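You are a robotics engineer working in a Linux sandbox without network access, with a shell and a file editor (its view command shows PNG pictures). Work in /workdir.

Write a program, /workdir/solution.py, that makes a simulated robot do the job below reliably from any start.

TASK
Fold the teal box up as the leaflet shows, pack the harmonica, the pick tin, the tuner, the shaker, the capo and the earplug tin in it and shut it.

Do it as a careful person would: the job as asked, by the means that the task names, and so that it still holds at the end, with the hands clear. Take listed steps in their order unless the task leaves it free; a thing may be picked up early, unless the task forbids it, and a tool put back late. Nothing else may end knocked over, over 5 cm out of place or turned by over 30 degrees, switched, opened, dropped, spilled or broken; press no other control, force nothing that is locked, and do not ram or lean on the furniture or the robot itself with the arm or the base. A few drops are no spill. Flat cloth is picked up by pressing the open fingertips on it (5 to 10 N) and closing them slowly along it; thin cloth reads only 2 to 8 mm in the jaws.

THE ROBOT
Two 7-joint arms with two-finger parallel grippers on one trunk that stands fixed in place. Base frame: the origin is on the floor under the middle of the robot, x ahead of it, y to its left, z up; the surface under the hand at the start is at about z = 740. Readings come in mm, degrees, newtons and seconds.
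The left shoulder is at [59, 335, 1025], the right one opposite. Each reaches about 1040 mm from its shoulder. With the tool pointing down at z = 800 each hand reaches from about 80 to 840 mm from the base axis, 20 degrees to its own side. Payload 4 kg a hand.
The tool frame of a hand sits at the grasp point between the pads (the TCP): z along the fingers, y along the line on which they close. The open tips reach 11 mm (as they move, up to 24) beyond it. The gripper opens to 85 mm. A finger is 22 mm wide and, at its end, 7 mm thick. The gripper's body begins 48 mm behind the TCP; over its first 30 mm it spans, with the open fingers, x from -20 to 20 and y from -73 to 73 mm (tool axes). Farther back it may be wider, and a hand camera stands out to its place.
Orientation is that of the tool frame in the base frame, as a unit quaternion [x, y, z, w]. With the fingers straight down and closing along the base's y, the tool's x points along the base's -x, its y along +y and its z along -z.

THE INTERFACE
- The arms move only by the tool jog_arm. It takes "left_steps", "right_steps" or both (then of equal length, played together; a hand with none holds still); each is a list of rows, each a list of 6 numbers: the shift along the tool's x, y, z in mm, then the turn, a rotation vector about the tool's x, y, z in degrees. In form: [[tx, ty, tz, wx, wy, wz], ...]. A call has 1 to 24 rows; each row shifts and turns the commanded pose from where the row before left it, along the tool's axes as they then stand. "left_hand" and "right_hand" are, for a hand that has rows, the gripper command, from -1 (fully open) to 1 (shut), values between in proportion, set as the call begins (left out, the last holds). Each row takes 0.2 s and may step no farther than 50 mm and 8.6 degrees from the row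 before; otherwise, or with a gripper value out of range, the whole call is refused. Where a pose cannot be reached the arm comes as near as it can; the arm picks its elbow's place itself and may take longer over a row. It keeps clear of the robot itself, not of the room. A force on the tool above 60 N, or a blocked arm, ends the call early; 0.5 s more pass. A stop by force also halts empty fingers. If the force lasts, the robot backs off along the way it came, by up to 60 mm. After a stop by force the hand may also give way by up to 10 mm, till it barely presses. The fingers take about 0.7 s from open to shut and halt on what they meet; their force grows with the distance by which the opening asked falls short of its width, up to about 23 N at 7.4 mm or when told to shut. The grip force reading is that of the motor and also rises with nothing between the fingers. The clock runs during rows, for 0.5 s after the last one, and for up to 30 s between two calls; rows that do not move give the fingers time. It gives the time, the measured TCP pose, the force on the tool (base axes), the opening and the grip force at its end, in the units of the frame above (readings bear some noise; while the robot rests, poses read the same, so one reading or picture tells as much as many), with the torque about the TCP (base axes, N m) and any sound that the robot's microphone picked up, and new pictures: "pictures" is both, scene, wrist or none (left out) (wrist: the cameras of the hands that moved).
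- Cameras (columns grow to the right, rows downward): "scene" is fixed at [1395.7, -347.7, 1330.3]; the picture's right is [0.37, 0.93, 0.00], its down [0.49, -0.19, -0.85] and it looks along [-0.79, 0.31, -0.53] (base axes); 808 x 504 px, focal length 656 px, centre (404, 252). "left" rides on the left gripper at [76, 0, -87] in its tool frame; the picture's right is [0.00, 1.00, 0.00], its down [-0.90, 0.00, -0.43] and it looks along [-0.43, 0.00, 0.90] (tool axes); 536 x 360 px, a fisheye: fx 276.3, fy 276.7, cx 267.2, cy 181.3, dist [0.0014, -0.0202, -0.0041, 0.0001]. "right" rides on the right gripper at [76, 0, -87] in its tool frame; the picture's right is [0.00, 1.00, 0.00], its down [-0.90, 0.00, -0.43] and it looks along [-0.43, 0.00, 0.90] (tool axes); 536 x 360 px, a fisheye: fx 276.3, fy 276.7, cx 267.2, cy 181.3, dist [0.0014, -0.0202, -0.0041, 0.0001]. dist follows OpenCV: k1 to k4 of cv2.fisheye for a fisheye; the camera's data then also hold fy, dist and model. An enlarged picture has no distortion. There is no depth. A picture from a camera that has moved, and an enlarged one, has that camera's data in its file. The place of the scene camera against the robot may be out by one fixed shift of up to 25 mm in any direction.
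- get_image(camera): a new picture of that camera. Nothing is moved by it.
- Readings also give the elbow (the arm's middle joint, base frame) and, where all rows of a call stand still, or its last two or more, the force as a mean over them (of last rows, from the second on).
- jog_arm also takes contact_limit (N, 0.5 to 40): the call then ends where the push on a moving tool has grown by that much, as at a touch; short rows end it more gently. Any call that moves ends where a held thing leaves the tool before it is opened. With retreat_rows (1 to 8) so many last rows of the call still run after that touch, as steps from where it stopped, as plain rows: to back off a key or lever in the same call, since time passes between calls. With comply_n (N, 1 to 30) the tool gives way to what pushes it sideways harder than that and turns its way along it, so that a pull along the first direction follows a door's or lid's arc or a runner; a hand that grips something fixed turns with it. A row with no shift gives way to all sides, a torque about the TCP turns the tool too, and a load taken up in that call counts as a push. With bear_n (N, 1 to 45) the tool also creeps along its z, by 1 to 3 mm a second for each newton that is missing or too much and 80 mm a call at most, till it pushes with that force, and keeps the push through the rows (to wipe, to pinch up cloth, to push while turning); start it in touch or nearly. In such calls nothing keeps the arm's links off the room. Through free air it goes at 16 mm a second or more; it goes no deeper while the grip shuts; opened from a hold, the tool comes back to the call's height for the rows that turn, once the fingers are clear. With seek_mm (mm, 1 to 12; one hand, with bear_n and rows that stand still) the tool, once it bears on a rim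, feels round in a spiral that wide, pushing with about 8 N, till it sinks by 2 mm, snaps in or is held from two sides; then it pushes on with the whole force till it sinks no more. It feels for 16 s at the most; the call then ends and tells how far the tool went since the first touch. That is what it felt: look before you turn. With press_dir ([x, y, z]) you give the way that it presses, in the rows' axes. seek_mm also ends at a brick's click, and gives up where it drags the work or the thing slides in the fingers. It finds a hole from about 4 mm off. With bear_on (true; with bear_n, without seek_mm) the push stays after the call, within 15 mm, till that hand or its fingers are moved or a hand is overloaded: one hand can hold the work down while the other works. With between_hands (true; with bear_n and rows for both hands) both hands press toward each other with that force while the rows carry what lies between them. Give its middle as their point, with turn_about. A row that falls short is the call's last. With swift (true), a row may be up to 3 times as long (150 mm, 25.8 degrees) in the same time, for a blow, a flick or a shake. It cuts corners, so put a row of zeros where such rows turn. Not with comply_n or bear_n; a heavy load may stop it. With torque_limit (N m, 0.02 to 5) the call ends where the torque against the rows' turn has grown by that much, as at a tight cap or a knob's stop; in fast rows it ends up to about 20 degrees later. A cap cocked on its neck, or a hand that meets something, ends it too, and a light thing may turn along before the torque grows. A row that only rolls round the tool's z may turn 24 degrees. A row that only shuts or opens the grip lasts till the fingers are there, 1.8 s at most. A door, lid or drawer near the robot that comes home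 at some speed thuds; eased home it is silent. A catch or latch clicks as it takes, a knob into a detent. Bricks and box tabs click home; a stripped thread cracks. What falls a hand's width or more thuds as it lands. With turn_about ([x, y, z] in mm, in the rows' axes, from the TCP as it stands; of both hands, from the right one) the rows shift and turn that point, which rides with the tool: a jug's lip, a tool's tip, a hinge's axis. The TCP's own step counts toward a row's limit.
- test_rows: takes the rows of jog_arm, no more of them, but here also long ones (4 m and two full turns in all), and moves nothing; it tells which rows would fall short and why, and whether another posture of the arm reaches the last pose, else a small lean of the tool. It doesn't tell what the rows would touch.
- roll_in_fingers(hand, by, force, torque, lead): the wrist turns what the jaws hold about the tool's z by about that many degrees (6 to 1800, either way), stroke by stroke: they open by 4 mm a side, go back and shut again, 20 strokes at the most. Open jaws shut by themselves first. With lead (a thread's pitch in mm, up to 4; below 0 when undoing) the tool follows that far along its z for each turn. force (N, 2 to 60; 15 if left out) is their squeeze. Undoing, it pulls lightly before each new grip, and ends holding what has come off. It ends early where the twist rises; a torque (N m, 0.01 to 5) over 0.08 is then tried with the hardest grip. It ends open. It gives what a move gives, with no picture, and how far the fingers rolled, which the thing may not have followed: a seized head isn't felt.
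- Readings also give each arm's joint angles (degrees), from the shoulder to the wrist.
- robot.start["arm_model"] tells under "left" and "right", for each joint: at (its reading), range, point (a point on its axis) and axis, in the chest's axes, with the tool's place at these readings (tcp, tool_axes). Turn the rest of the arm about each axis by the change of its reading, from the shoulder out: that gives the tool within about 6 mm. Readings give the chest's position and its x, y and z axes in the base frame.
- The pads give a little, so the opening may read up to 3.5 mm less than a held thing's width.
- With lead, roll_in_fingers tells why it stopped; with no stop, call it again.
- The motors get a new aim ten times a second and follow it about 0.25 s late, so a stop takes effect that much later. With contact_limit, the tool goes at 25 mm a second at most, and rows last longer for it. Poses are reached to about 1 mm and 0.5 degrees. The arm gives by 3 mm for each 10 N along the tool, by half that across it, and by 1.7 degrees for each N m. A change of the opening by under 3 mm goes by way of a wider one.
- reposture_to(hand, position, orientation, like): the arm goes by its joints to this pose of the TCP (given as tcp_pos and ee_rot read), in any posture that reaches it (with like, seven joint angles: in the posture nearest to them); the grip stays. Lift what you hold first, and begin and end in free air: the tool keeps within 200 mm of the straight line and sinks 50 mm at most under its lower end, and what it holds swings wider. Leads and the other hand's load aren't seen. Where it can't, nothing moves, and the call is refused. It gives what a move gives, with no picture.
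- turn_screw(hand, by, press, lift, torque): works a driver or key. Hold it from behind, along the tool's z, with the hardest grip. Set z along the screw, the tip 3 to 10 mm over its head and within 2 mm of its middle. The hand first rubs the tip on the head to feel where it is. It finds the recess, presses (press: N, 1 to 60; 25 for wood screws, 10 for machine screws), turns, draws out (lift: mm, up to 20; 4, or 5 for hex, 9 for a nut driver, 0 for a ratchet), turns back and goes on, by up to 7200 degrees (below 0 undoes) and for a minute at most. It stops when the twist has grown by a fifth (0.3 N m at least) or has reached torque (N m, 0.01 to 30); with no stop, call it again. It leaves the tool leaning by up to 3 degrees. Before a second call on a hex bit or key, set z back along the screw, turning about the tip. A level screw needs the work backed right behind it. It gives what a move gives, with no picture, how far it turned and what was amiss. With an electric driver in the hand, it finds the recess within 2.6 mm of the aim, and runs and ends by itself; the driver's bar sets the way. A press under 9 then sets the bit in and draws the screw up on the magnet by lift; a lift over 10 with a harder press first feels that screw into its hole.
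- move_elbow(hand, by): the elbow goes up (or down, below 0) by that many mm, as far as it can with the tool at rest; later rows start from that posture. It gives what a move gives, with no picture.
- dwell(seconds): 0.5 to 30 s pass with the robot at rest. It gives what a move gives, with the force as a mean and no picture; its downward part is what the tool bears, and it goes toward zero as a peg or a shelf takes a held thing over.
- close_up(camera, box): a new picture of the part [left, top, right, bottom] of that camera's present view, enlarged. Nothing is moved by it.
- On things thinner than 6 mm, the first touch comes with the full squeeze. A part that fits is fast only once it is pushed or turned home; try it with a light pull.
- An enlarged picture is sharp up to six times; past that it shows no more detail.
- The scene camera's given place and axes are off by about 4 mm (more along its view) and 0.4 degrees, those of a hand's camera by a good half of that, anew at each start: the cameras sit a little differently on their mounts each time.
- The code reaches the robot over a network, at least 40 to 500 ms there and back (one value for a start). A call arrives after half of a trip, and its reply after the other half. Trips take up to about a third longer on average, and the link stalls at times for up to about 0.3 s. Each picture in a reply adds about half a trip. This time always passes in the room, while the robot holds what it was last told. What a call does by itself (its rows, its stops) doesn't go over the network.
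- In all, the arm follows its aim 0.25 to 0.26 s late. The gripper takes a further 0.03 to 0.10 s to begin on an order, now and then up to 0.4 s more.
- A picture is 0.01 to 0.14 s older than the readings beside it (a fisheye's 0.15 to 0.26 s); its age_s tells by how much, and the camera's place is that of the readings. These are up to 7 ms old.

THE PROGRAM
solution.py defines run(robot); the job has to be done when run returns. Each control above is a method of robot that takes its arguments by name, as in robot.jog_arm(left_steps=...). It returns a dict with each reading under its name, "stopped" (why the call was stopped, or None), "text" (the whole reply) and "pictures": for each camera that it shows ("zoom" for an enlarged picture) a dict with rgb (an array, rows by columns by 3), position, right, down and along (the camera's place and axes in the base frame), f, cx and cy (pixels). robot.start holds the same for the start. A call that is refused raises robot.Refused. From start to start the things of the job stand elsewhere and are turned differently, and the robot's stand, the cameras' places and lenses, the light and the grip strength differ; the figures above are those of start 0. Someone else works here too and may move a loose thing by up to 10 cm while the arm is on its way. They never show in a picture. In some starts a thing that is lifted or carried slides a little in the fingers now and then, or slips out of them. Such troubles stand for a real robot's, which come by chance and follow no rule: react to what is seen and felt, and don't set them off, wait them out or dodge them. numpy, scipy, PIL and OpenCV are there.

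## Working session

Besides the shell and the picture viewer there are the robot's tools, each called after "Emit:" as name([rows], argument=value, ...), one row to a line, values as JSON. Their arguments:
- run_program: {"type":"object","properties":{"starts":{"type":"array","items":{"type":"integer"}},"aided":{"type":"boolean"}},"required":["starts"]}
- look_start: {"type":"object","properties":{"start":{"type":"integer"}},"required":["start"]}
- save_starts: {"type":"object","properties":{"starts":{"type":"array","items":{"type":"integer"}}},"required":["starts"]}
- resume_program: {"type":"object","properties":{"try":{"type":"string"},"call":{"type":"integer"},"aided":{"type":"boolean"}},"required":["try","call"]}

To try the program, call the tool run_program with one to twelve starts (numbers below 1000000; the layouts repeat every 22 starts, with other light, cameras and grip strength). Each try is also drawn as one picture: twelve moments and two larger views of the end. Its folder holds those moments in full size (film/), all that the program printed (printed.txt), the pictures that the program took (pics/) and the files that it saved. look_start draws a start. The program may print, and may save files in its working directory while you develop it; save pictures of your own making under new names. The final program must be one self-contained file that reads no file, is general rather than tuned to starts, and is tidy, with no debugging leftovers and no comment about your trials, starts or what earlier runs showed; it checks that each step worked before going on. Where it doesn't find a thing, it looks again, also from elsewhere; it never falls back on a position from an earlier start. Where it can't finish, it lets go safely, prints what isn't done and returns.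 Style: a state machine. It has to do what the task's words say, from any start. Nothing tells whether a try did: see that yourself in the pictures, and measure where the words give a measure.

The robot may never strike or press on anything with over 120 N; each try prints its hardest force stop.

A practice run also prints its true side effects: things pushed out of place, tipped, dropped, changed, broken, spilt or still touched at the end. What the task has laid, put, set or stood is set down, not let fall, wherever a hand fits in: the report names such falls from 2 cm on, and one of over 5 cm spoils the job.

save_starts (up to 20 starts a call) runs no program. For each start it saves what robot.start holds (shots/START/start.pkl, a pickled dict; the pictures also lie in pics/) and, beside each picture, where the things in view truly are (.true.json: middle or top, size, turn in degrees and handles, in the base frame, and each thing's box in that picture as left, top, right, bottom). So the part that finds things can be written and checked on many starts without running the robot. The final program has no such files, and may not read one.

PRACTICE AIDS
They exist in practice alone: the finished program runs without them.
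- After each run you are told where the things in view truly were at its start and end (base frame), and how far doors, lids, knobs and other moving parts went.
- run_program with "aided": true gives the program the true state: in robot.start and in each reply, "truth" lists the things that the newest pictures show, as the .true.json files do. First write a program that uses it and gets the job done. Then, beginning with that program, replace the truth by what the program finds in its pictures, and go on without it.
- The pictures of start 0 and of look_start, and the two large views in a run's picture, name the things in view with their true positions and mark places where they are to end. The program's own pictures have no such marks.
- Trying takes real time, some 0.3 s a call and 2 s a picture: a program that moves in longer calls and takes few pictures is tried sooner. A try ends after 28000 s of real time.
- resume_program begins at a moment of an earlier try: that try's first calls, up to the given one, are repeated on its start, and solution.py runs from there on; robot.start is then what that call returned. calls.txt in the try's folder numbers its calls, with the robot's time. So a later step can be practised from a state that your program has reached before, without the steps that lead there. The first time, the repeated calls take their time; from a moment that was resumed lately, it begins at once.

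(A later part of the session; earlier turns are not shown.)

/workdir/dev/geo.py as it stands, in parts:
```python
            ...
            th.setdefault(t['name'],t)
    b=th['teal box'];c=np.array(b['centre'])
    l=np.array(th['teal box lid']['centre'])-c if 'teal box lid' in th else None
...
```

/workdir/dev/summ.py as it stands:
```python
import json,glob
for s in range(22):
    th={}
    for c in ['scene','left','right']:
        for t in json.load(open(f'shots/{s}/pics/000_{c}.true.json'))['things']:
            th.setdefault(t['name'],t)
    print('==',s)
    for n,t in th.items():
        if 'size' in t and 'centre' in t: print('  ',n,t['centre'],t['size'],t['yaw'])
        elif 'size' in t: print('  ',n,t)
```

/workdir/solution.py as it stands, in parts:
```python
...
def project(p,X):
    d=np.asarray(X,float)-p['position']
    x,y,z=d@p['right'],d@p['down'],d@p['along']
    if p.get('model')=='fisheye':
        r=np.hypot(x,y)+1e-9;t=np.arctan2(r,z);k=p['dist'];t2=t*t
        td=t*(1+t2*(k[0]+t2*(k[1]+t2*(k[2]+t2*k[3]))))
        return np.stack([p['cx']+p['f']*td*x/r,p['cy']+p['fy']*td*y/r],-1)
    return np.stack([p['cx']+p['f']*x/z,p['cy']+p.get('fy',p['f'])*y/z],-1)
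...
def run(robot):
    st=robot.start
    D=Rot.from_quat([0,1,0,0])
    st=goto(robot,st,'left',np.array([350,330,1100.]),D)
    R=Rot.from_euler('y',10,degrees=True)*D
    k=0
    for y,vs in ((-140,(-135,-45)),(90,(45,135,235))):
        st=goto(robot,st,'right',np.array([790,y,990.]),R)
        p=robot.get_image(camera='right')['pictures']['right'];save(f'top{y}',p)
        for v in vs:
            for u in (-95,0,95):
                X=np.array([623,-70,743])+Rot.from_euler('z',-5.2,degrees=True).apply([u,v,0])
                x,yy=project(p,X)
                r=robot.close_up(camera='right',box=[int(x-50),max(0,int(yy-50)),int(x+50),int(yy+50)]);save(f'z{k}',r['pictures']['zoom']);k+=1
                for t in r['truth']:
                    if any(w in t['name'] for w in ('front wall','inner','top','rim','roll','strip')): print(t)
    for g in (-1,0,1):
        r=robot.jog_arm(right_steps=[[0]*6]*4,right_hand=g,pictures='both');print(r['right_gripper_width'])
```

View /workdir/pics/ortho.png

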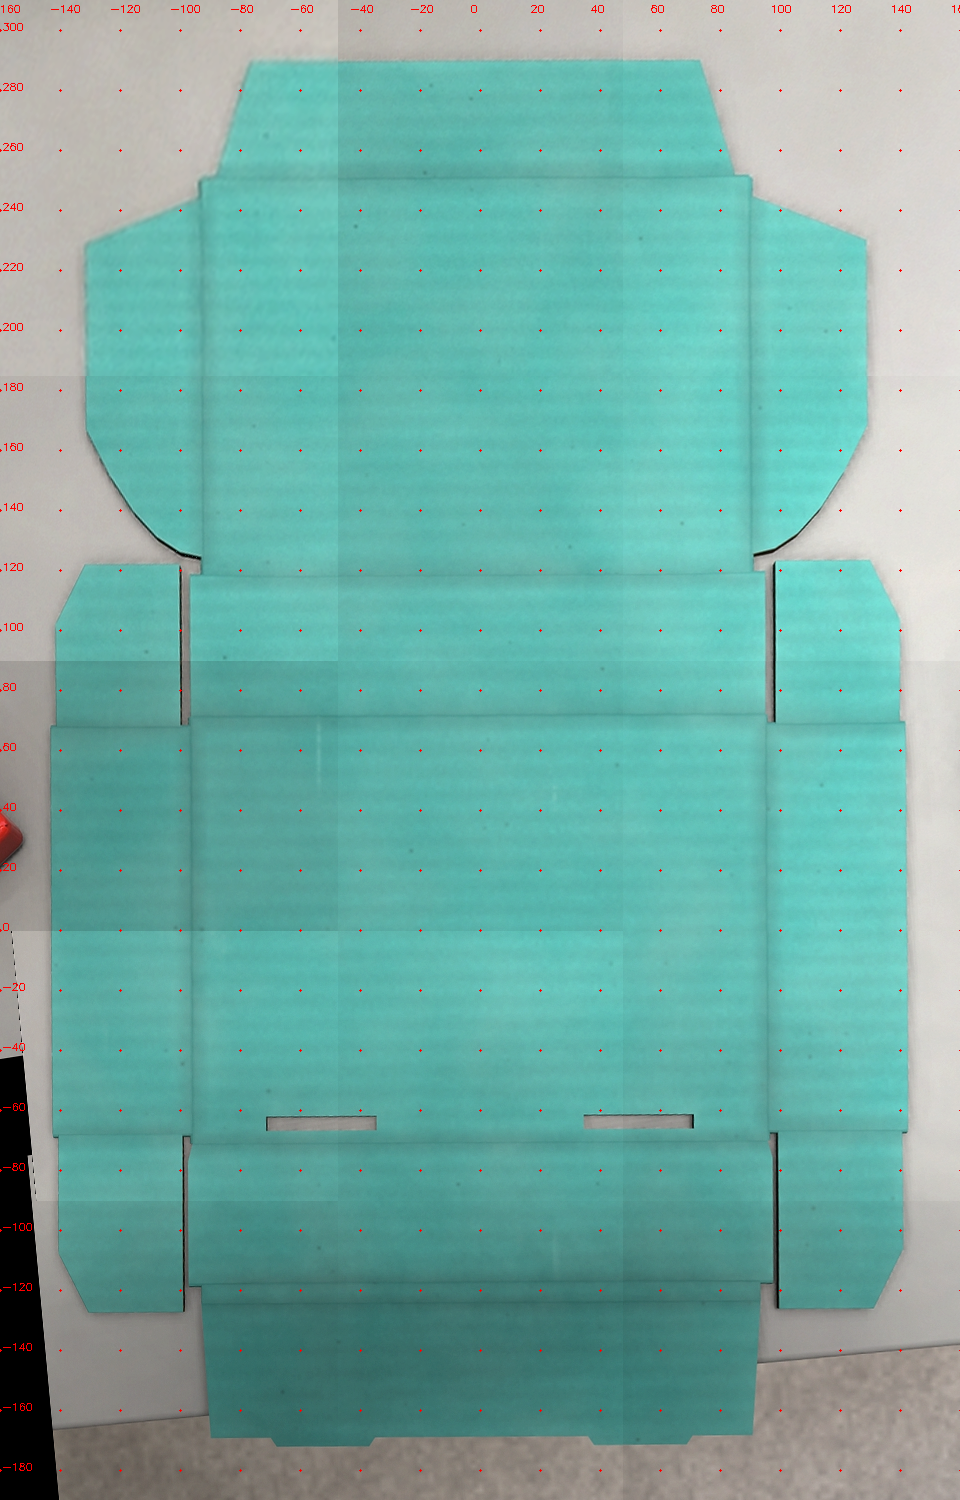

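View /workdir/runs/005_start0/film.png

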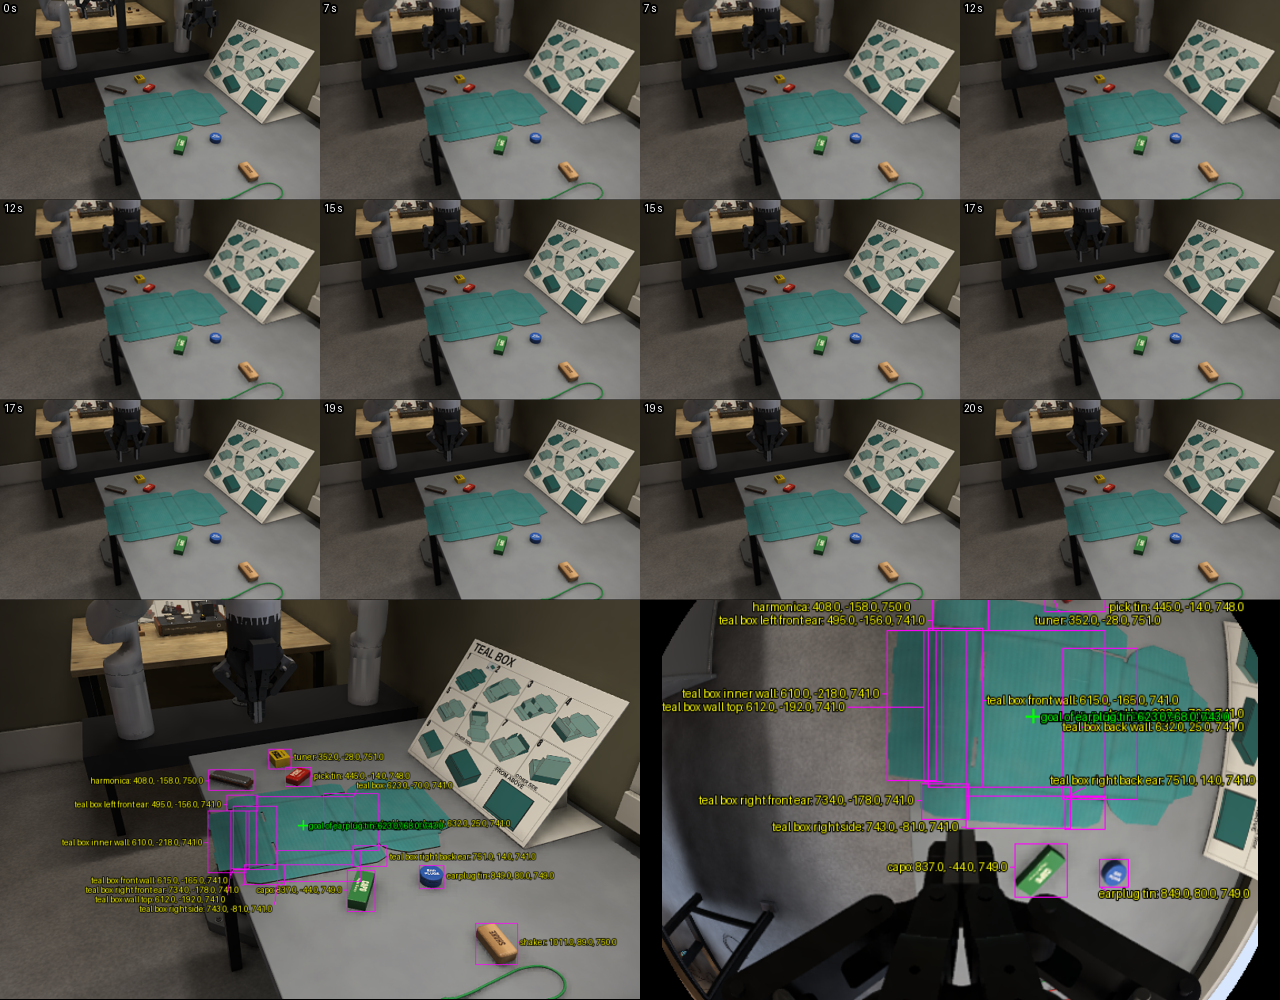

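```bash
cd /workdir && pip list 2>/dev/null | head -40
cat > dev/lib.py <<'E'
import numpy as np, cv2, pickle, time
from scipy.spatial.transform import Rotation as Rot
A=lambda *a: np.array(a,float)
def unit(v): v=np.asarray(v,float); return v/np.linalg.norm(v)
def rot(axis,deg): return Rot.from_rotvec(unit(axis)*np.radians(deg)).as_matrix()
X,Y,Z=np.eye(3)
def down(az):
    "tool pointing down, its x (camera side) at azimuth az"
    return rot(Z,az)@np.diag([1.,-1,-1])
def lean(az,deg):
    "rotation that leans the tool's body toward azimuth az"
    return rot(rot(Z,az)@Y,deg)
def rv(R): return Rot.from_matrix(R).as_rotvec(degrees=True)
def project(p,P):
    d=np.asarray(P,float)-p['position']
    x,y,z=d@p['right'],d@p['down'],d@p['along']
    if p.get('model')=='fisheye':
        r=np.hypot(x,y)+1e-9;t=np.arctan2(r,z);k=p['dist'];t2=t*t
        td=t*(1+t2*(k[0]+t2*(k[1]+t2*(k[2]+t2*k[3]))))
        return np.stack([p['cx']+p['f']*td*x/r,p['cy']+p['fy']*td*y/r],-1)
    return np.stack([p['cx']+p['f']*x/z,p['cy']+p.get('fy',p['f'])*y/z],-1)
class Kin:
    def __init__(s,m,chest):
        s.at=np.array(m['at']);s.ax=np.array([unit(a) for a in m['axis']]);s.pt=np.array(m['point'])+chest
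        s.lo,s.hi=np.array(m['range']).T;s.p=np.array(m['tcp'])+chest;s.R=Rot.from_matrix(np.array(m['tool_axes']).T).as_matrix()
    def fk(s,q):
        Rs=Rot.from_rotvec(s.ax*np.radians(q-s.at)[:,None]).as_matrix()
        R=np.eye(3);t=np.zeros(3);ax=[];pt=[]
        for i in range(7):
            ax.append(R@s.ax[i]);pt.append(R@s.pt[i]+t)
            t=t+R@(s.pt[i]-Rs[i]@s.pt[i]);R=R@Rs[i]
        return R@s.p+t,R@s.R,np.array(ax),np.array(pt)
    def ik(s,p,R,q,n=60):
        q=np.array(q,float)
        for i in range(n):
            p0,R0,ax,pt=s.fk(q)
            e=np.r_[(p-p0)/300,np.radians(rv(R@R0.T))]
            J=np.vstack([np.cross(ax,p0-pt).T/300,ax.T])
            Ji=J.T@np.linalg.inv(J@J.T+1e-3*np.eye(6))
            g=-np.radians(q)*A(0,0,.3,0,.1,0,0)*(i<n-15)
            d=Ji@e+g-Ji@(J@g)
            d*=min(1,.4/(np.abs(d).max()+1e-9))
            q=q+np.degrees(d);q[6]=(q[6]+180)%360-180;q[:6]=np.clip(q[:6],s.lo[:6],s.hi[:6])
        return q,np.linalg.norm(e)*300
class Hand:
    def __init__(s,W,name):
        s.W=W;s.n=name;s.sync()
        if 'arm_model' in W.robot.start: s.kin=Kin(W.robot.start['arm_model'][name],A(*W.st['chest position']))
    def get(s,k): return np.array(s.W.st[s.n+'_'+k])
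    pos=property(lambda s:s.get('tcp_pos'))
    ori=property(lambda s:Rot.from_quat(s.get('ee_rot')).as_matrix())
    force=property(lambda s:s.get('contact_force'))
    q=property(lambda s:s.get('joint angles'))
    def sync(s): s.p,s.R=s.pos,s.ori
    def rows(s,poses,step=45,turn=8):
        out=[]
        for p,R in poses:
            if R is None: R=s.R
            w=rv(s.R.T@R);n=max(1,int(np.ceil(max(np.linalg.norm(p-s.p)/step,np.linalg.norm(w)/turn))))
            d=(p-s.p)/n;dR=Rot.from_rotvec(w/n,degrees=True).as_matrix()
            for i in range(n):
                out.append([float(x) for x in np.r_[s.R.T@d,w/n]]);s.R=s.R@dR
            s.p,s.R=np.array(p,float),R
        return out
    def move(s,poses,step=45,turn=8,width=None,still=0,**k):
        rows=s.rows(poses,step,turn)+[[0]*6]*still
        if width is not None: k[s.n+'_hand']=float(1-width/42.5)
        for i in range(0,len(rows),24):
            st=s.W.call('jog_arm',**{s.n+'_steps':rows[i:i+24]},**k)
            if st['stopped']: s.sync();return st['stopped']
    def go(s,p,R=None,fix=False,**k):
        R=s.R if R is None else R
        r=s.move([(p,R)],**k)
        if fix and not r:
            s.sync();s.move([(p,R)],still=1);s.sync()
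        return r
    def by(s,d,**k): return s.go(s.p+d,**k)
    def grip(s,w): return s.move([],still=1,width=w)
    def jump(s,p,R):
        sh=s.kin.pt[0];az=np.degrees(np.arctan2(p[1]-sh[1],p[0]-sh[0]))*s.kin.ax[0][2]
        q,e=s.kin.ik(p,R,[az,40,0,80,0,60,0])
        s.W.call('reposture_to',hand=s.n,position=[float(x) for x in p],orientation=[float(x) for x in Rot.from_matrix(R).as_quat()],like=[float(x) for x in q]);s.sync()
    def log(s,t=''):
        W=s.W
        print(t,s.n[0],'tcp',W.loc(s.pos).round(1),'dev',(W.B.T@(s.pos-s.p)).round(1),'F',(W.B.T@s.force).round(1),'w',s.get('gripper_width'))
KNOWN=('time','left_','right_','chest','left joints allow','right joints allow')
class World:
    def __init__(s,robot):
        np.set_printoptions(suppress=True,linewidth=200,precision=2)
        s.robot=robot;s.st=dict(robot.start);s.n=0;s.truth={};s.k=0
        s.L=Hand(s,'left');s.R=Hand(s,'right');s.upd(s.st)
    def upd(s,r):
        for t in r.get('truth') or []: s.truth[t['name'].replace('teal box ','')]=t
        if 'teal box' in s.truth:
            b=s.truth['teal box'];s.o=A(*b['centre'][:2],740);s.B=rot(Z,b['yaw'])
    def call(s,f,**k):
        r=getattr(s.robot,f)(**k);s.n+=1
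        s.st.update(r)
        if f not in('get_image','close_up'):
            ex=[l for l in r['text'].split('\n') if not l.startswith(KNOWN)]
            if ex or r['stopped']: print(f'  [{s.n}]',r['stopped'],'|',' / '.join(ex)[:300])
        return r
    def pt(s,*a): return s.o+s.B@(A(*a) if len(a)==3 else a[0])
    def loc(s,p): return s.B.T@(p-s.o)
    def snap(s,name,cam='scene',at=(0,0,20),r=200):
        p=s.robot.start['pictures'].get('scene') if cam=='scene' else None
        if p is None:
            p=s.call('get_image',camera=cam)['pictures'][cam]
            if cam=='scene': s.robot.start['pictures']['scene']=p
        P=s.pt(*at);x,y=project(p,P);h=r*p['f']/np.linalg.norm(P-p['position']);H,Wd=p['rgb'].shape[:2]
        hv=h*.62 if cam=='scene' else h
        res=s.call('close_up',camera=cam,box=[int(max(0,x-h)),int(max(0,y-hv)),int(min(Wd,x+h)),int(min(H,y+hv))])
        z=res['pictures']['zoom'];im=z['rgb'][:,:,::-1]
        im=cv2.convertScaleAbs(im,alpha=min(2.5,130/im.mean()));cv2.putText(im,name,(5,25),0,.9,(0,0,255),2)
        cv2.imwrite(f's{s.k:02d}_{name}.jpg',im);s.k+=1
        s.upd(res);b=s.truth.get('teal box')
        if b: print(f'#{s.n}',name,b['centre'],b['yaw'],b['tilt'],{''.join(w[0] for w in t['name'].split()[2:]):t['now'] for t in res['truth'] if 'now' in t and abs(t['now'])>.6})
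E
cat > dev/mk.sh <<'E'
#!/bin/bash
cd /workdir; cat dev/lib.py "$@" > solution.py; python3 -m py_compile solution.py
E
cat > dev/mont.py <<'E'
import cv2,glob,sys,numpy as np
d=sorted(glob.glob('/workdir/runs/*'))[-1]
a=sys.argv[1:]
if a and a[0].startswith('r'): d=glob.glob('/workdir/runs/'+a.pop(0)[1:].zfill(3)+'*')[0]
fs=sorted(glob.glob(d+'/s[0-9]*.jpg'))
if a: fs=[fs[int(i)] for i in a]
n=len(fs);c=1 if n==1 else 2 if n<=4 else 3 if n<=12 else 4;w={1:808,2:640,3:480,4:380}[c];h=int(w*.625)
ims=[]
for f in fs:
    im=cv2.imread(f);k=min(w/im.shape[1],h/im.shape[0]);im=cv2.resize(im,None,fx=k,fy=k,interpolation=cv2.INTER_AREA)[:h,:w]
    o=np.zeros((h,w,3),np.uint8);o[:im.shape[0],:im.shape[1]]=im;ims.append(o)
while len(ims)%c: ims.append(ims[0]*0)
cv2.imwrite('/workdir/pics/m.png',np.vstack([np.hstack(ims[i:i+c]) for i in range(0,len(ims),c)]))
print(d,n)
E
chmod +x dev/mk.sh
cat > dev/e1.py <<'E'
def run(robot):
    W=World(robot);L,R=W.L,W.R
    t0=time.time()
    P=A(400,130,740)
    R.go(A(400,-330,1050))
    L.go(A(420,130,950),width=0)
    L.jump(P+A(0,0,120),down(-90));print(L.q)
    L.go(P+A(0,0,30),down(-90),fix=True);L.log()
    L.by(-10*Z,step=1,contact_limit=2);L.log('touch')
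    L.move([],still=3);L.log('still')
    L.by(-2*Z,still=3);L.log('-2')
    L.move([],still=3);L.log('still')
    L.by(-2*Z,still=3);L.log('-2')
    R.by(10*Z);L.log('other')
    for i in range(4): L.by(1.5*X,still=3);L.log('slide')
    L.by(20*Z,still=3);L.log('up');L.sync()
    for w,az,ts in ((0,180,(0,10,20,40)),(0,-90,(10,30)),(85,180,(0,10,20,30,45))):
        for t in ts:
            Q=lean(az,t)@down(-90)
            tip=24 if w==0 else 11; half=11 if az==-90 else w/2+7
            h=tip*np.cos(np.radians(t))+half*np.sin(np.radians(t))
            L.by(20*Z,width=w)
            L.go(P+A(0,0,h+20),Q)
            L.go(P+A(0,0,h+4),Q,fix=True)
            L.by(-12*Z,step=1,contact_limit=2);L.move([],still=3)
            print(w,az,t,'h',round(h,1),'z',round(L.pos[2]-740,2),'F',L.force,'tilt',np.degrees(np.arccos(-L.ori[2,2])).round(2))
    L.by(30*Z)
    W.snap('fing',at=W.loc(L.pos),r=110)
    L.go(P+A(0,0,60),down(0),width=0)
    W.snap('fing',at=W.loc(L.pos+30*Z),r=110)
    print(time.time()-t0,W.n)
E
dev/mk.sh dev/e1.py
```

```text
(no output)
```

Emit:
run_program(starts=[0], aided=true)

```text
start 0: the program ran to its end; ended at 120 s after 86 calls; force stops 0; side effects: none; picture: runs/006_start0/film.png
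truly, at the start (base frame, mm): teal box middle [623.0, -70.0, 741.0], turned -5.0 degrees; harmonica middle [408.0, -158.0, 750.0], turned 44.0 degrees; teal box inside top [623.0, -68.0, 743.0], turned -5.0 degrees; pick tin middle [445.0, -14.0, 748.0], turned 128.0 degrees; tuner middle [352.0, -28.0, 751.0], turned -176.0 degrees; shaker middle [1011.0, 89.0, 750.0], turned 177.0 degrees; capo middle [837.0, -44.0, 749.0], turned -37.0 degrees; earplug tin middle [849.0, 80.0, 749.0], turned 67.0 degrees; teal box left lid wing middle [531.0, 127.0, 741.0], turned to 0.0 degrees (shut 90.0, open 0.0); leaflet middle [626.0, 379.0, 873.0], turned 1.0 degrees; teal box lid flap middle [647.0, 200.0, 741.0], turned to 0.0 degrees (shut 90.0, open 0.0); teal box lid middle [640.0, 115.0, 741.0], turned to -0.0 degrees (shut 90.0, open 0.0); teal box left back ear middle [512.0, 35.0, 741.0], turned to 0.0 degrees (shut 90.0, open 0.0); teal box back wall middle [632.0, 25.0, 741.0], turned to -0.0 degrees (shut 90.0, open 0.0); teal box left side middle [504.0, -59.0, 741.0], turned to 0.0 degrees (shut 90.0, open 0.0); teal box left front ear middle [495.0, -156.0, 741.0], turned to -0.0 degrees (shut 90.0, open 0.0)
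truly, at the end (base frame, mm): teal box middle [623.0, -70.0, 741.0], turned -5.0 degrees; harmonica middle [408.0, -158.0, 750.0], turned 44.0 degrees; teal box inside top [623.0, -68.0, 743.0], turned -5.0 degrees; pick tin middle [445.0, -14.0, 748.0], turned 128.0 degrees; tuner middle [352.0, -28.0, 751.0], turned -176.0 degrees; shaker middle [1011.0, 89.0, 750.0], turned 177.0 degrees; capo middle [837.0, -44.0, 749.0], turned -37.0 degrees; earplug tin middle [849.0, 80.0, 749.0], turned 67.0 degrees; teal box left lid wing middle [531.0, 127.0, 741.0], turned to 0.0 degrees (shut 90.0, open 0.0); teal box left back ear middle [512.0, 35.0, 741.0], turned to 0.0 degrees (shut 90.0, open 0.0); teal box left side middle [504.0, -59.0, 741.0], turned to 0.0 degrees (shut 90.0, open 0.0); teal box lid middle [640.0, 115.0, 741.0], turned to -0.0 degrees (shut 90.0, open 0.0); teal box back wall middle [632.0, 25.0, 741.0], turned to -0.0 degrees (shut 90.0, open 0.0); teal box lid flap middle [647.0, 200.0, 741.0], turned to 0.0 degrees (shut 90.0, open 0.0); teal box left front ear middle [495.0, -156.0, 741.0], turned to -0.0 degrees (shut 90.0, open 0.0); leaflet middle [626.0, 379.0, 873.0], turned 1.0 degrees
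truly, parts that move: teal box left lid wing turns from 90 (shut) to 0 (open) degrees: 0 at the start, 0 to 0 on the way, 0 at the end; teal box lid flap turns from 90 (shut) to 0 (open) degrees: 0 at the start, 0 to 0 on the way, 0 at the end; teal box lid turns from 90 (shut) to 0 (open) degrees: -0 at the start, -0 to -0 on the way, -0 at the end; teal box left back ear turns from 90 (shut) to 0 (open) degrees: 0 at the start, 0 to 0 on the way, 0 at the end; teal box back wall turns from 90 (shut) to 0 (open) degrees: -0 at the start, -0 to -0 on the way, -0 at the end; teal box left side turns from 90 (shut) to 0 (open) degrees: 0 at the start, 0 to 0 on the way, 0 at the end; teal box left front ear turns from 90 (shut) to 0 (open) degrees: -0 at the start, -0 to -0 on the way, -0 at the end; teal box right lid wing turns from 90 (shut) to 0 (open) degrees: 0 at the start, 0 to 0 on the way, 0 at the end
ped in row 5 (left hand): the force on the tool changed by as much as was asked; the commanded pose now lies on the row's line, as far along as the tool got | stopped in row 5 (left hand): the force on the tool changed by as much as was asked; the commanded pose now lies on the row's line, as far along as the tool got
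85 180 0 h 11.0 z 11.1 F [ 0.5 -0.2  0. ] tilt 0.16
  [63] stopped in row 6 (left hand): the force on the tool changed by as much as was asked; the commanded pose now lies on the row's line, as far along as the tool got | stopped in row 6 (left hand): the force on the tool changed by as much as was asked; the commanded pose now lies on the row's line, as far along as the tool got
85 180 10 h 19.4 z 19.0 F [ 0.2 -1.1  0.7] tilt 9.9
  [69] stopped in row 5 (left hand): the force on the tool changed by as much as was asked; the commanded pose now lies on the row's line, as far along as the tool got | stopped in row 5 (left hand): the force on the tool changed by as much as was asked; the commanded pose now lies on the row's line, as far along as the tool got
85 180 20 h 27.3 z 26.7 F [-0.4 -0.9  0.8] tilt 20.28
  [75] stopped in row 7 (left hand): the force on the tool changed by as much as was asked; the commanded pose now lies on the row's line, as far along as the tool got | stopped in row 7 (left hand): the force on the tool changed by as much as was asked; the commanded pose now lies on the row's line, as far along as the tool got
85 180 30 h 34.3 z 33.7 F [ 0.8 -0.9 -0.3] tilt 30.41
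  [78] None | left hand out of reach, approached as far as the arm can: row 2 (row 2: joint 4, 7 at its end (1 is at the shoulder); short by 4.0 mm and 7.0 degrees)
  [80] None | left hand out of reach, approached as far as the arm can: row 1 (row 1: joint 4, 7 at its end (1 is at the shoulder); short by 3.0 mm and 6.0 degrees)
  [81] stopped in row 7 (left hand): the force on the tool changed by as much as was asked; the commanded pose now lies on the row's line, as far along as the tool got | stopped in row 7 (left hand): the force on the tool changed by as much as was asked; the commanded pose now lies on the row's line, as far along as the tool got
85 180 45 h 42.8 z 38.4 F [-0.1  0.1 -0.2] tilt 38.59
  [83] None | left hand out of reach, approached as far as the arm can: row 1 (row 1: the arm would meet the robot's body; short by 11.0 mm and 0.0 degrees)
#84 fing [623.0, -70.0, 741.0] -5.0 0 {}
#86 fing [623.0, -70.0, 741.0] -5.0 0 {}
87.27375650405884 86
```

```bash
cd /workdir; python3 dev/mont.py; cut -c1-200 $(ls -d runs/*|tail -1)/printed.txt | awk '!/^  \[/ || n++<3'
```

```text
/workdir/runs/006_start0 2
[ 29.1  26.1  -1.7 111.9   1.3  42.3  58.6]
 l tcp [-238.6  179.8   30.4] dev [0. 0. 0.] F [ 0.6 -0.6  0.4] w 0.0
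  [6] stopped in row 9 (left hand): the force on the tool changed by as much as was asked; the commanded pose now lies on the row's line, as far along as the tool got | stopped in row 9 (left hand): t
touch l tcp [-240.1  180.5   23.8] dev [0. 0. 0.] F [0.1 1.3 0.3] w 0.0
still l tcp [-240.   180.5   23.8] dev [0.1 0.  0. ] F [ 0.1 -0.1  1.1] w 0.0
-2 l tcp [-240.   180.5   23.8] dev [0.1 0.  2. ] F [-0.8  1.1  5. ] w 0.0
still l tcp [-240.   180.5   23.8] dev [0.1 0.  2. ] F [-0.4  0.3  4.8] w 0.0
-2 l tcp [-240.   180.5   23.7] dev [0.1 0.  3.9] F [-1.5  2.9  9.6] w 0.0
other l tcp [-240.   180.5   23.7] dev [0.1 0.  3.9] F [-2.   3.5  9.3] w 0.0
slide l tcp [-239.9  180.5   23.7] dev [-1.3 -0.1  3.9] F [-2.9  1.   7.6] w 0.0
slide l tcp [-239.5  180.2   23.8] dev [-2.4 -0.5  4. ] F [-6.2 -0.  10.3] w 0.0
slide l tcp [-237.9  180.    23.7] dev [-2.2 -0.9  3.9] F [-6.1 -0.2  9.9] w 0.0
slide l tcp [-236.8  179.6   24. ] dev [-2.6 -1.3  4.2] F [-7.8  0.8 12.1] w 0.0
up l tcp [-233.5  180.6   38.2] dev [ 0.6 -0.3 -1.6] F [0.  1.  0.3] w 0.0
  [21] stopped in row 7 (left hand): the force on the tool changed by as much as was asked; the commanded pose now lies on the row's line, as far along as the tool got | stopped in row 7 (left hand): 
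0 180 0 h 24.0 z 24.1 F [ 0.  -0.3  0.1] tilt 0.23
  [27] stopped in row 7 (left hand): the force on the tool changed by as much as was asked; the commanded pose now lies on the row's line, as far along as the tool got | stopped in row 7 (left hand): 
0 180 10 h 24.9 z 24.3 F [0.5 0.2 0.1] tilt 10.22
0 180 20 h 24.9 z 24.0 F [-0.9 -0.2 -0.2] tilt 20.03
0 180 40 h 22.9 z 21.0 F [-0.3  0.2  0.5] tilt 39.95
0 -90 10 h 25.5 z 25.2 F [ 0.6 -0.2 -0.3] tilt 9.9
0 -90 30 h 26.3 z 26.2 F [ 0.5  0.7 -0.7] tilt 30.08
85 180 0 h 11.0 z 11.1 F [ 0.5 -0.2  0. ] tilt 0.16
85 180 10 h 19.4 z 19.0 F [ 0.2 -1.1  0.7] tilt 9.9
85 180 20 h 27.3 z 26.7 F [-0.4 -0.9  0.8] tilt 20.28
85 180 30 h 34.3 z 33.7 F [ 0.8 -0.9 -0.3] tilt 30.41
85 180 45 h 42.8 z 38.4 F [-0.1  0.1 -0.2] tilt 38.59
#84 fing [623.0, -70.0, 741.0] -5.0 0 {}
#86 fing [623.0, -70.0, 741.0] -5.0 0 {}
87.27375650405884 86
```

View /workdir/pics/m.png

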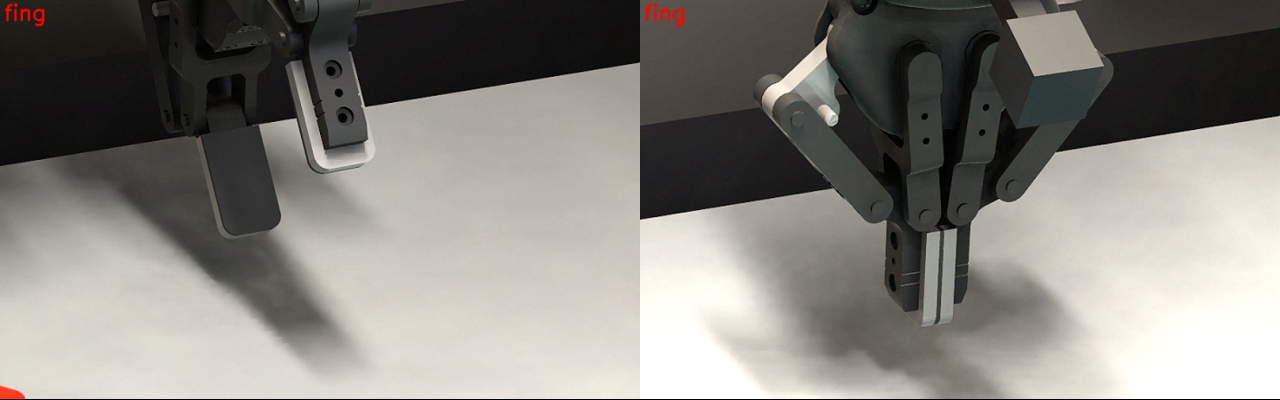

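```bash
cd /workdir
python3 - <<'E'
s=open('/workdir/dev/lib.py').read()
s=s.replace("if ex or r['stopped']: print(f'  [{s.n}]',r['stopped'],'|',' / '.join(ex)[:300])","ex=[l for l in ex if 'as much as was asked' not in l]\n            if ex: print(f'  [{s.n}]',' / '.join(ex).replace('out of reach, approached as far as the arm can','OOR')[:250])")
s=s.replace("    def log(s","""    def tip(s,p,Q,off=(0,0,24)):
        R=s.W.B@Q; return s.W.pt(A(*p))-R@A(*off),R
    def to(s,p,Q=None,off=(0,0,24),**k):
        Q=s.W.B.T@s.R if Q is None else Q
        return s.go(*s.tip(p,Q,off),**k)
    def bby(s,*d,**k): return s.by(s.W.B@A(*d),**k)
    def log(s""")
s=s.replace("'tcp',W.loc(s.pos).round(1)","'tip',W.loc(s.pos+24*s.ori[:,2]).round(1)")
open('/workdir/dev/lib.py','w').write(s)
E
cat > dev/e2.py <<'E'
def run(robot):
    W=World(robot);L,R=W.L,W.R
    QL=lean(70,15)@down(60)
    L.grip(0);R.grip(0)
    L.jump(*L.tip((40,40,100),QL))
    L.to((40,40,10),QL,fix=True)
    L.bby(0,0,-15,step=4,still=2);L.log('hold')
    Q=down(180)
    R.to((-162,-25,60),Q)
    R.to((-162,-25,6),Q,fix=True)
    R.bby(0,0,-10,step=1,contact_limit=2);R.log('table')
    R.bby(0,0,.5)
    R.bby(15,0,0,step=1,contact_limit=4);R.log('edge')
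    p0=W.loc(R.p+24*R.R[:,2])
    R.bby(3,0,0,still=2);R.log('pre')
    r=47.2
    for a in (5,10,20,30,40,50):
        t=np.radians(a)
        R.to(p0+A(r-(r-3)*np.cos(t),0,(r-3)*np.sin(t)),step=3,still=3);R.log(a)
        if a in(10,50): W.snap(f'a{a}',at=(-100,0,20),r=130)
    R.bby(-25,0,0,step=5);W.snap('rel',at=(-100,0,20),r=130)
    R.to((-160,-25,12),Q);
    for u,w in ((-135,15),(-120,15),(-109,20),(-95,25),(-80,25),(-70,20)):
        R.to((u,-25,w),Q,step=8,still=4);R.log('push');W.snap(f'u{u}',at=(-100,0,20),r=130)
        if u>-130:
            R.to((-160,-25,15),Q,step=15);W.snap('rel',at=(-100,0,20),r=130)
    W.call('dwell',seconds=20);W.snap('wait',at=(-100,0,20),r=130)
E
dev/mk.sh dev/e2.py
```

```text
(no output)
```

Emit:
run_program(starts=[0], aided=true)

```text
start 0: the program ran to its end; ended at 100 s after 48 calls; force stops 0; side effects: fan box is still touched; picture: runs/007_start0/film.png
truly, at the start (base frame, mm): teal box middle [623.0, -70.0, 741.0], turned -5.0 degrees; harmonica middle [408.0, -158.0, 750.0], turned 44.0 degrees; teal box inside top [623.0, -68.0, 743.0], turned -5.0 degrees; pick tin middle [445.0, -14.0, 748.0], turned 128.0 degrees; tuner middle [352.0, -28.0, 751.0], turned -176.0 degrees; shaker middle [1011.0, 89.0, 750.0], turned 177.0 degrees; capo middle [837.0, -44.0, 749.0], turned -37.0 degrees; earplug tin middle [849.0, 80.0, 749.0], turned 67.0 degrees; teal box left lid wing middle [531.0, 127.0, 741.0], turned to 0.0 degrees (shut 90.0, open 0.0); leaflet middle [626.0, 379.0, 873.0], turned 1.0 degrees; teal box lid flap middle [647.0, 200.0, 741.0], turned to 0.0 degrees (shut 90.0, open 0.0); teal box lid middle [640.0, 115.0, 741.0], turned to -0.0 degrees (shut 90.0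, open 0.0); teal box left back ear middle [512.0, 35.0, 741.0], turned to 0.0 degrees (shut 90.0, open 0.0); teal box back wall middle [632.0, 25.0, 741.0], turned to -0.0 degrees (shut 90.0, open 0.0); teal box left side middle [504.0, -59.0, 741.0], turned to 0.0 degrees (shut 90.0, open 0.0); teal box left front ear middle [495.0, -156.0, 741.0], turned to -0.0 degrees (shut 90.0, open 0.0)
truly, at the end (base frame, mm): teal box middle [633.0, -70.0, 741.0], turned -4.0 degrees; harmonica middle [408.0, -158.0, 750.0], turned 44.0 degrees; teal box inside top [633.0, -68.0, 743.0], turned -4.0 degrees; pick tin middle [445.0, -14.0, 748.0], turned 128.0 degrees; tuner middle [352.0, -28.0, 751.0], turned -176.0 degrees; shaker middle [1011.0, 89.0, 750.0], turned 177.0 degrees; capo middle [837.0, -44.0, 749.0], turned -37.0 degrees; earplug tin middle [849.0, 80.0, 749.0], turned 67.0 degrees; teal box left side middle [513.0, -62.0, 742.0], turned to 0.2 degrees (shut 90.0, open 0.0); teal box back wall middle [639.0, 25.0, 741.0], turned to 0.0 degrees (shut 90.0, open 0.0); teal box left front ear middle [506.0, -159.0, 742.0], turned to -0.0 degrees (shut 90.0, open 0.0); teal box right side middle [752.0, -78.0, 742.0], turned to 0.0 degrees (shut 90.0, open 0.0); teal box right back ear middle [758.0, 17.0, 742.0], turned to 0.0 degrees (shut 90.0, open 0.0); teal box left back ear middle [519.0, 32.0, 742.0], turned to 0.0 degrees (shut 90.0, open 0.0); teal box front wall middle [626.0, -165.0, 741.0], turned to -0.0 degrees (shut 90.0, open 0.0); teal box lid middle [645.0, 115.0, 741.0], turned to -0.0 degrees (shut 90.0, open 0.0)
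truly, parts that move: teal box left lid wing turns from 90 (shut) to 0 (open) degrees: 0 at the start, 0 to 0 on the way, 0 at the end; teal box lid flap turns from 90 (shut) to 0 (open) degrees: 0 at the start, 0 to 0 on the way, 0 at the end; teal box lid turns from 90 (shut) to 0 (open) degrees: -0 at the start, -0 to -0 on the way, -0 at the end; teal box left back ear turns from 90 (shut) to 0 (open) degrees: 0 at the start, 0 to 0 on the way, 0 at the end; teal box back wall turns from 90 (shut) to 0 (open) degrees: -0 at the start, -0 to 0.1 on the way, 0 at the end; teal box left side turns from 90 (shut) to 0 (open) degrees: 0 at the start, 0 to 0.3 on the way, 0.2 at the end; teal box left front ear turns from 90 (shut) to 0 (open) degrees: -0 at the start, -0 to -0 on the way, -0 at the end; teal box right side turns from 90 (shut) to 0 (open) degrees: 0 at the start, 0 to 0.1 on the way, 0 at the end
hold l tip [39.6 39.7  5. ] dev [-1.  -0.9 10. ] F [-2.2  3.1 12.2] w 0.0
table r tip [-163.4  -25.4   -0.1] dev [0. 0. 0.] F [-0.6  0.9  0.2] w 0.0
edge r tip [-147.5  -24.6    0. ] dev [ 0.9  0.8 -0.4] F [-2.6 -0.  -0.9] w 0.0
pre r tip [-144.6  -24.7   -0.1] dev [ 0.8  0.7 -0.5] F [-2.1 -0.3  2.3] w 0.0
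5 r tip [-144.6  -25.1    3.2] dev [ 0.6  0.3 -1.1] F [-0.1  0.5  0.7] w 0.0
10 r tip [-144.   -24.2    6.3] dev [ 0.7  1.2 -1.8] F [ 0.  -0.5 -0.7] w 0.0
#16 a10 [633.0, -70.0, 741.0] -4.0 0 {}
20 r tip [-141.5  -24.5   15.5] dev [ 1.2  0.9 -0. ] F [-0.3 -0.7  0.3] w 0.0
30 r tip [-138.8  -24.6   21.9] dev [ 0.7  0.8 -0.6] F [0.6 0.1 0. ] w 0.0
40 r tip [-134.4  -24.9   28.1] dev [ 0.7  0.5 -0.7] F [ 0.4  0.  -0.1] w 0.0
50 r tip [-129.8  -25.3   33.5] dev [-0.2  0.1 -0.8] F [-0.2  1.1  0.9] w 0.0
#21 a50 [633.0, -70.0, 741.0] -4.0 0 {}
#23 rel [633.0, -70.0, 741.0] -4.0 0 {}
push r tip [-134.5  -24.    16.3] dev [0.5 0.9 1.3] F [-0.5 -0.1 -0.4] w 0.0
#26 u-135 [633.0, -70.0, 741.0] -4.0 0 {}
push r tip [-119.1  -25.5   15.3] dev [ 0.9 -0.6  0.3] F [0.2 0.2 0.3] w 0.0
#28 u-120 [633.0, -70.0, 741.0] -4.0 0 {}
#30 rel [633.0, -70.0, 741.0] -4.0 0 {}
push r tip [-108.5  -24.8   19.3] dev [ 0.5  0.1 -0.7] F [-0.6  0.1  0.5] w 0.0
#32 u-109 [633.0, -70.0, 741.0] -4.0 0 {}
#34 rel [633.0, -70.0, 741.0] -4.0 0 {}
push r tip [-95.3 -24.7  24.9] dev [-0.3  0.2 -0.1] F [-0.3  0.3 -0.4] w 0.0
#36 u-95 [633.0, -70.0, 741.0] -4.0 0 {}
#38 rel [633.0, -70.0, 741.0] -4.0 0 {}
push r tip [-79.5 -24.4  24.6] dev [ 0.5  0.5 -0.4] F [-0.1 -0.3 -0.4] w 0.0
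#40 u-80 [633.0, -70.0, 741.0] -4.0 0 {}
#42 rel [633.0, -70.0, 741.0] -4.0 0 {}
push r tip [-69.3 -24.9  19.4] dev [ 0.7  0.  -0.6] F [-0.7 -0.9  0.7] w 0.0
#44 u-70 [633.0, -70.0, 741.0] -4.0 0 {}
#46 rel [633.0, -70.0, 741.0] -4.0 0 {}
#48 wait [633.0, -70.0, 741.0] -4.0 0 {}
```

```bash
cd /workdir; python3 dev/mont.py; head -8 $(ls -d runs/*|tail -1)/printed.txt
```

```text
/workdir/runs/007_start0 15
hold l tip [39.6 39.7  5. ] dev [-1.  -0.9 10. ] F [-2.2  3.1 12.2] w 0.0
table r tip [-163.4  -25.4   -0.1] dev [0. 0. 0.] F [-0.6  0.9  0.2] w 0.0
edge r tip [-147.5  -24.6    0. ] dev [ 0.9  0.8 -0.4] F [-2.6 -0.  -0.9] w 0.0
pre r tip [-144.6  -24.7   -0.1] dev [ 0.8  0.7 -0.5] F [-2.1 -0.3  2.3] w 0.0
5 r tip [-144.6  -25.1    3.2] dev [ 0.6  0.3 -1.1] F [-0.1  0.5  0.7] w 0.0
10 r tip [-144.   -24.2    6.3] dev [ 0.7  1.2 -1.8] F [ 0.  -0.5 -0.7] w 0.0
#16 a10 [633.0, -70.0, 741.0] -4.0 0 {}
20 r tip [-141.5  -24.5   15.5] dev [ 1.2  0.9 -0. ] F [-0.3 -0.7  0.3] w 0.0
```

View /workdir/pics/m.png

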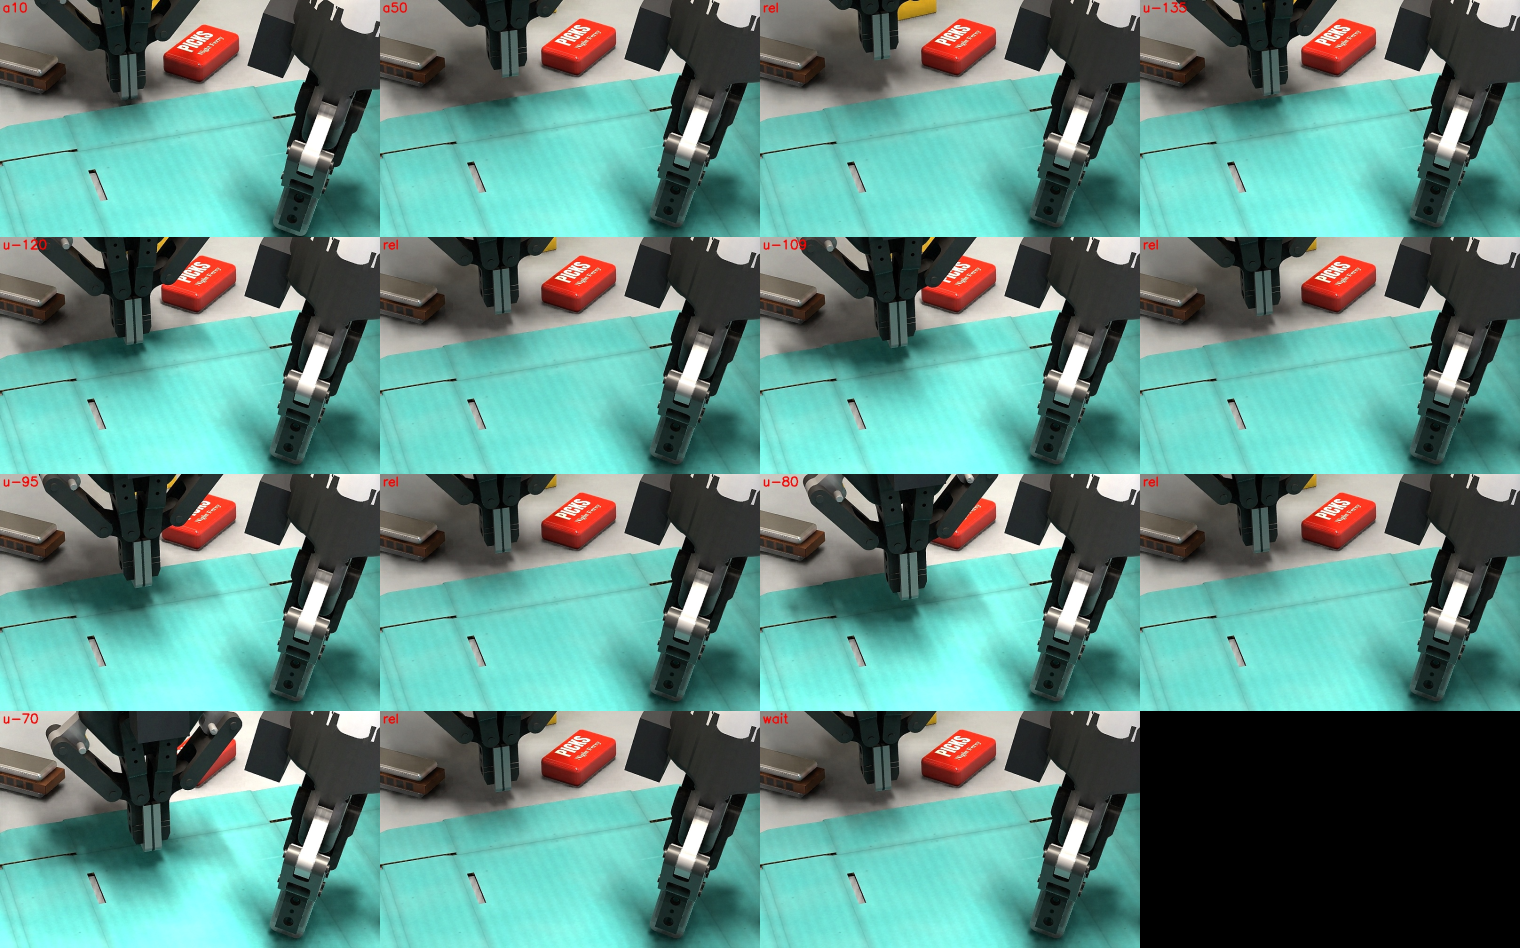

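```bash
cd /workdir && cat > dev/e2.py <<'E'
def run(robot):
    W=World(robot);L,R=W.L,W.R
    QL=lean(70,15)@down(60)
    L.grip(0);R.grip(0)
    L.jump(*L.tip((40,0,100),QL))
    L.to((40,0,8),QL,fix=True)
    L.move([],still=8,bear_n=25,bear_on=True);L.log('hold')
    for mode in (0,1):
        if mode==0: Q=down(180);off=(-11,0,24)
        else: Q=lean(180,15)@down(-90);off=(0,42.5,11);R.grip(85);R.jump(*R.tip((-151,-25,80),Q,off))
        R.to((-151,-25,60),Q,off)
        R.to((-151,-25,6),Q,off,fix=True)
        R.bby(0,0,-10,step=1,contact_limit=2);R.log('table');L.log()
        R.bby(0,0,.5)
        R.bby(15,0,0,step=1,contact_limit=4);R.log('edge');L.log()
        p0=W.loc(R.p+24*R.R[:,2])
        R.bby(3,0,0,still=2);R.log('pre')
        r=47.2
        for a in (5,10,20,30,40,50):
            t=np.radians(a)
            R.to(p0+A(r-(r-3)*np.cos(t),0,(r-3)*np.sin(t)),step=3,still=2);R.log(a)
            if a in(10,50): W.snap(f'a{a}',at=(-100,0,20),r=130)
        L.log()
        R.bby(-20,0,0,step=5);W.snap('rel',at=(-100,0,20),r=130)
        if W.truth['left side']['now']>3: break
        R.bby(0,0,40)
E
dev/mk.sh dev/e2.py
```

```text
(no output)
```

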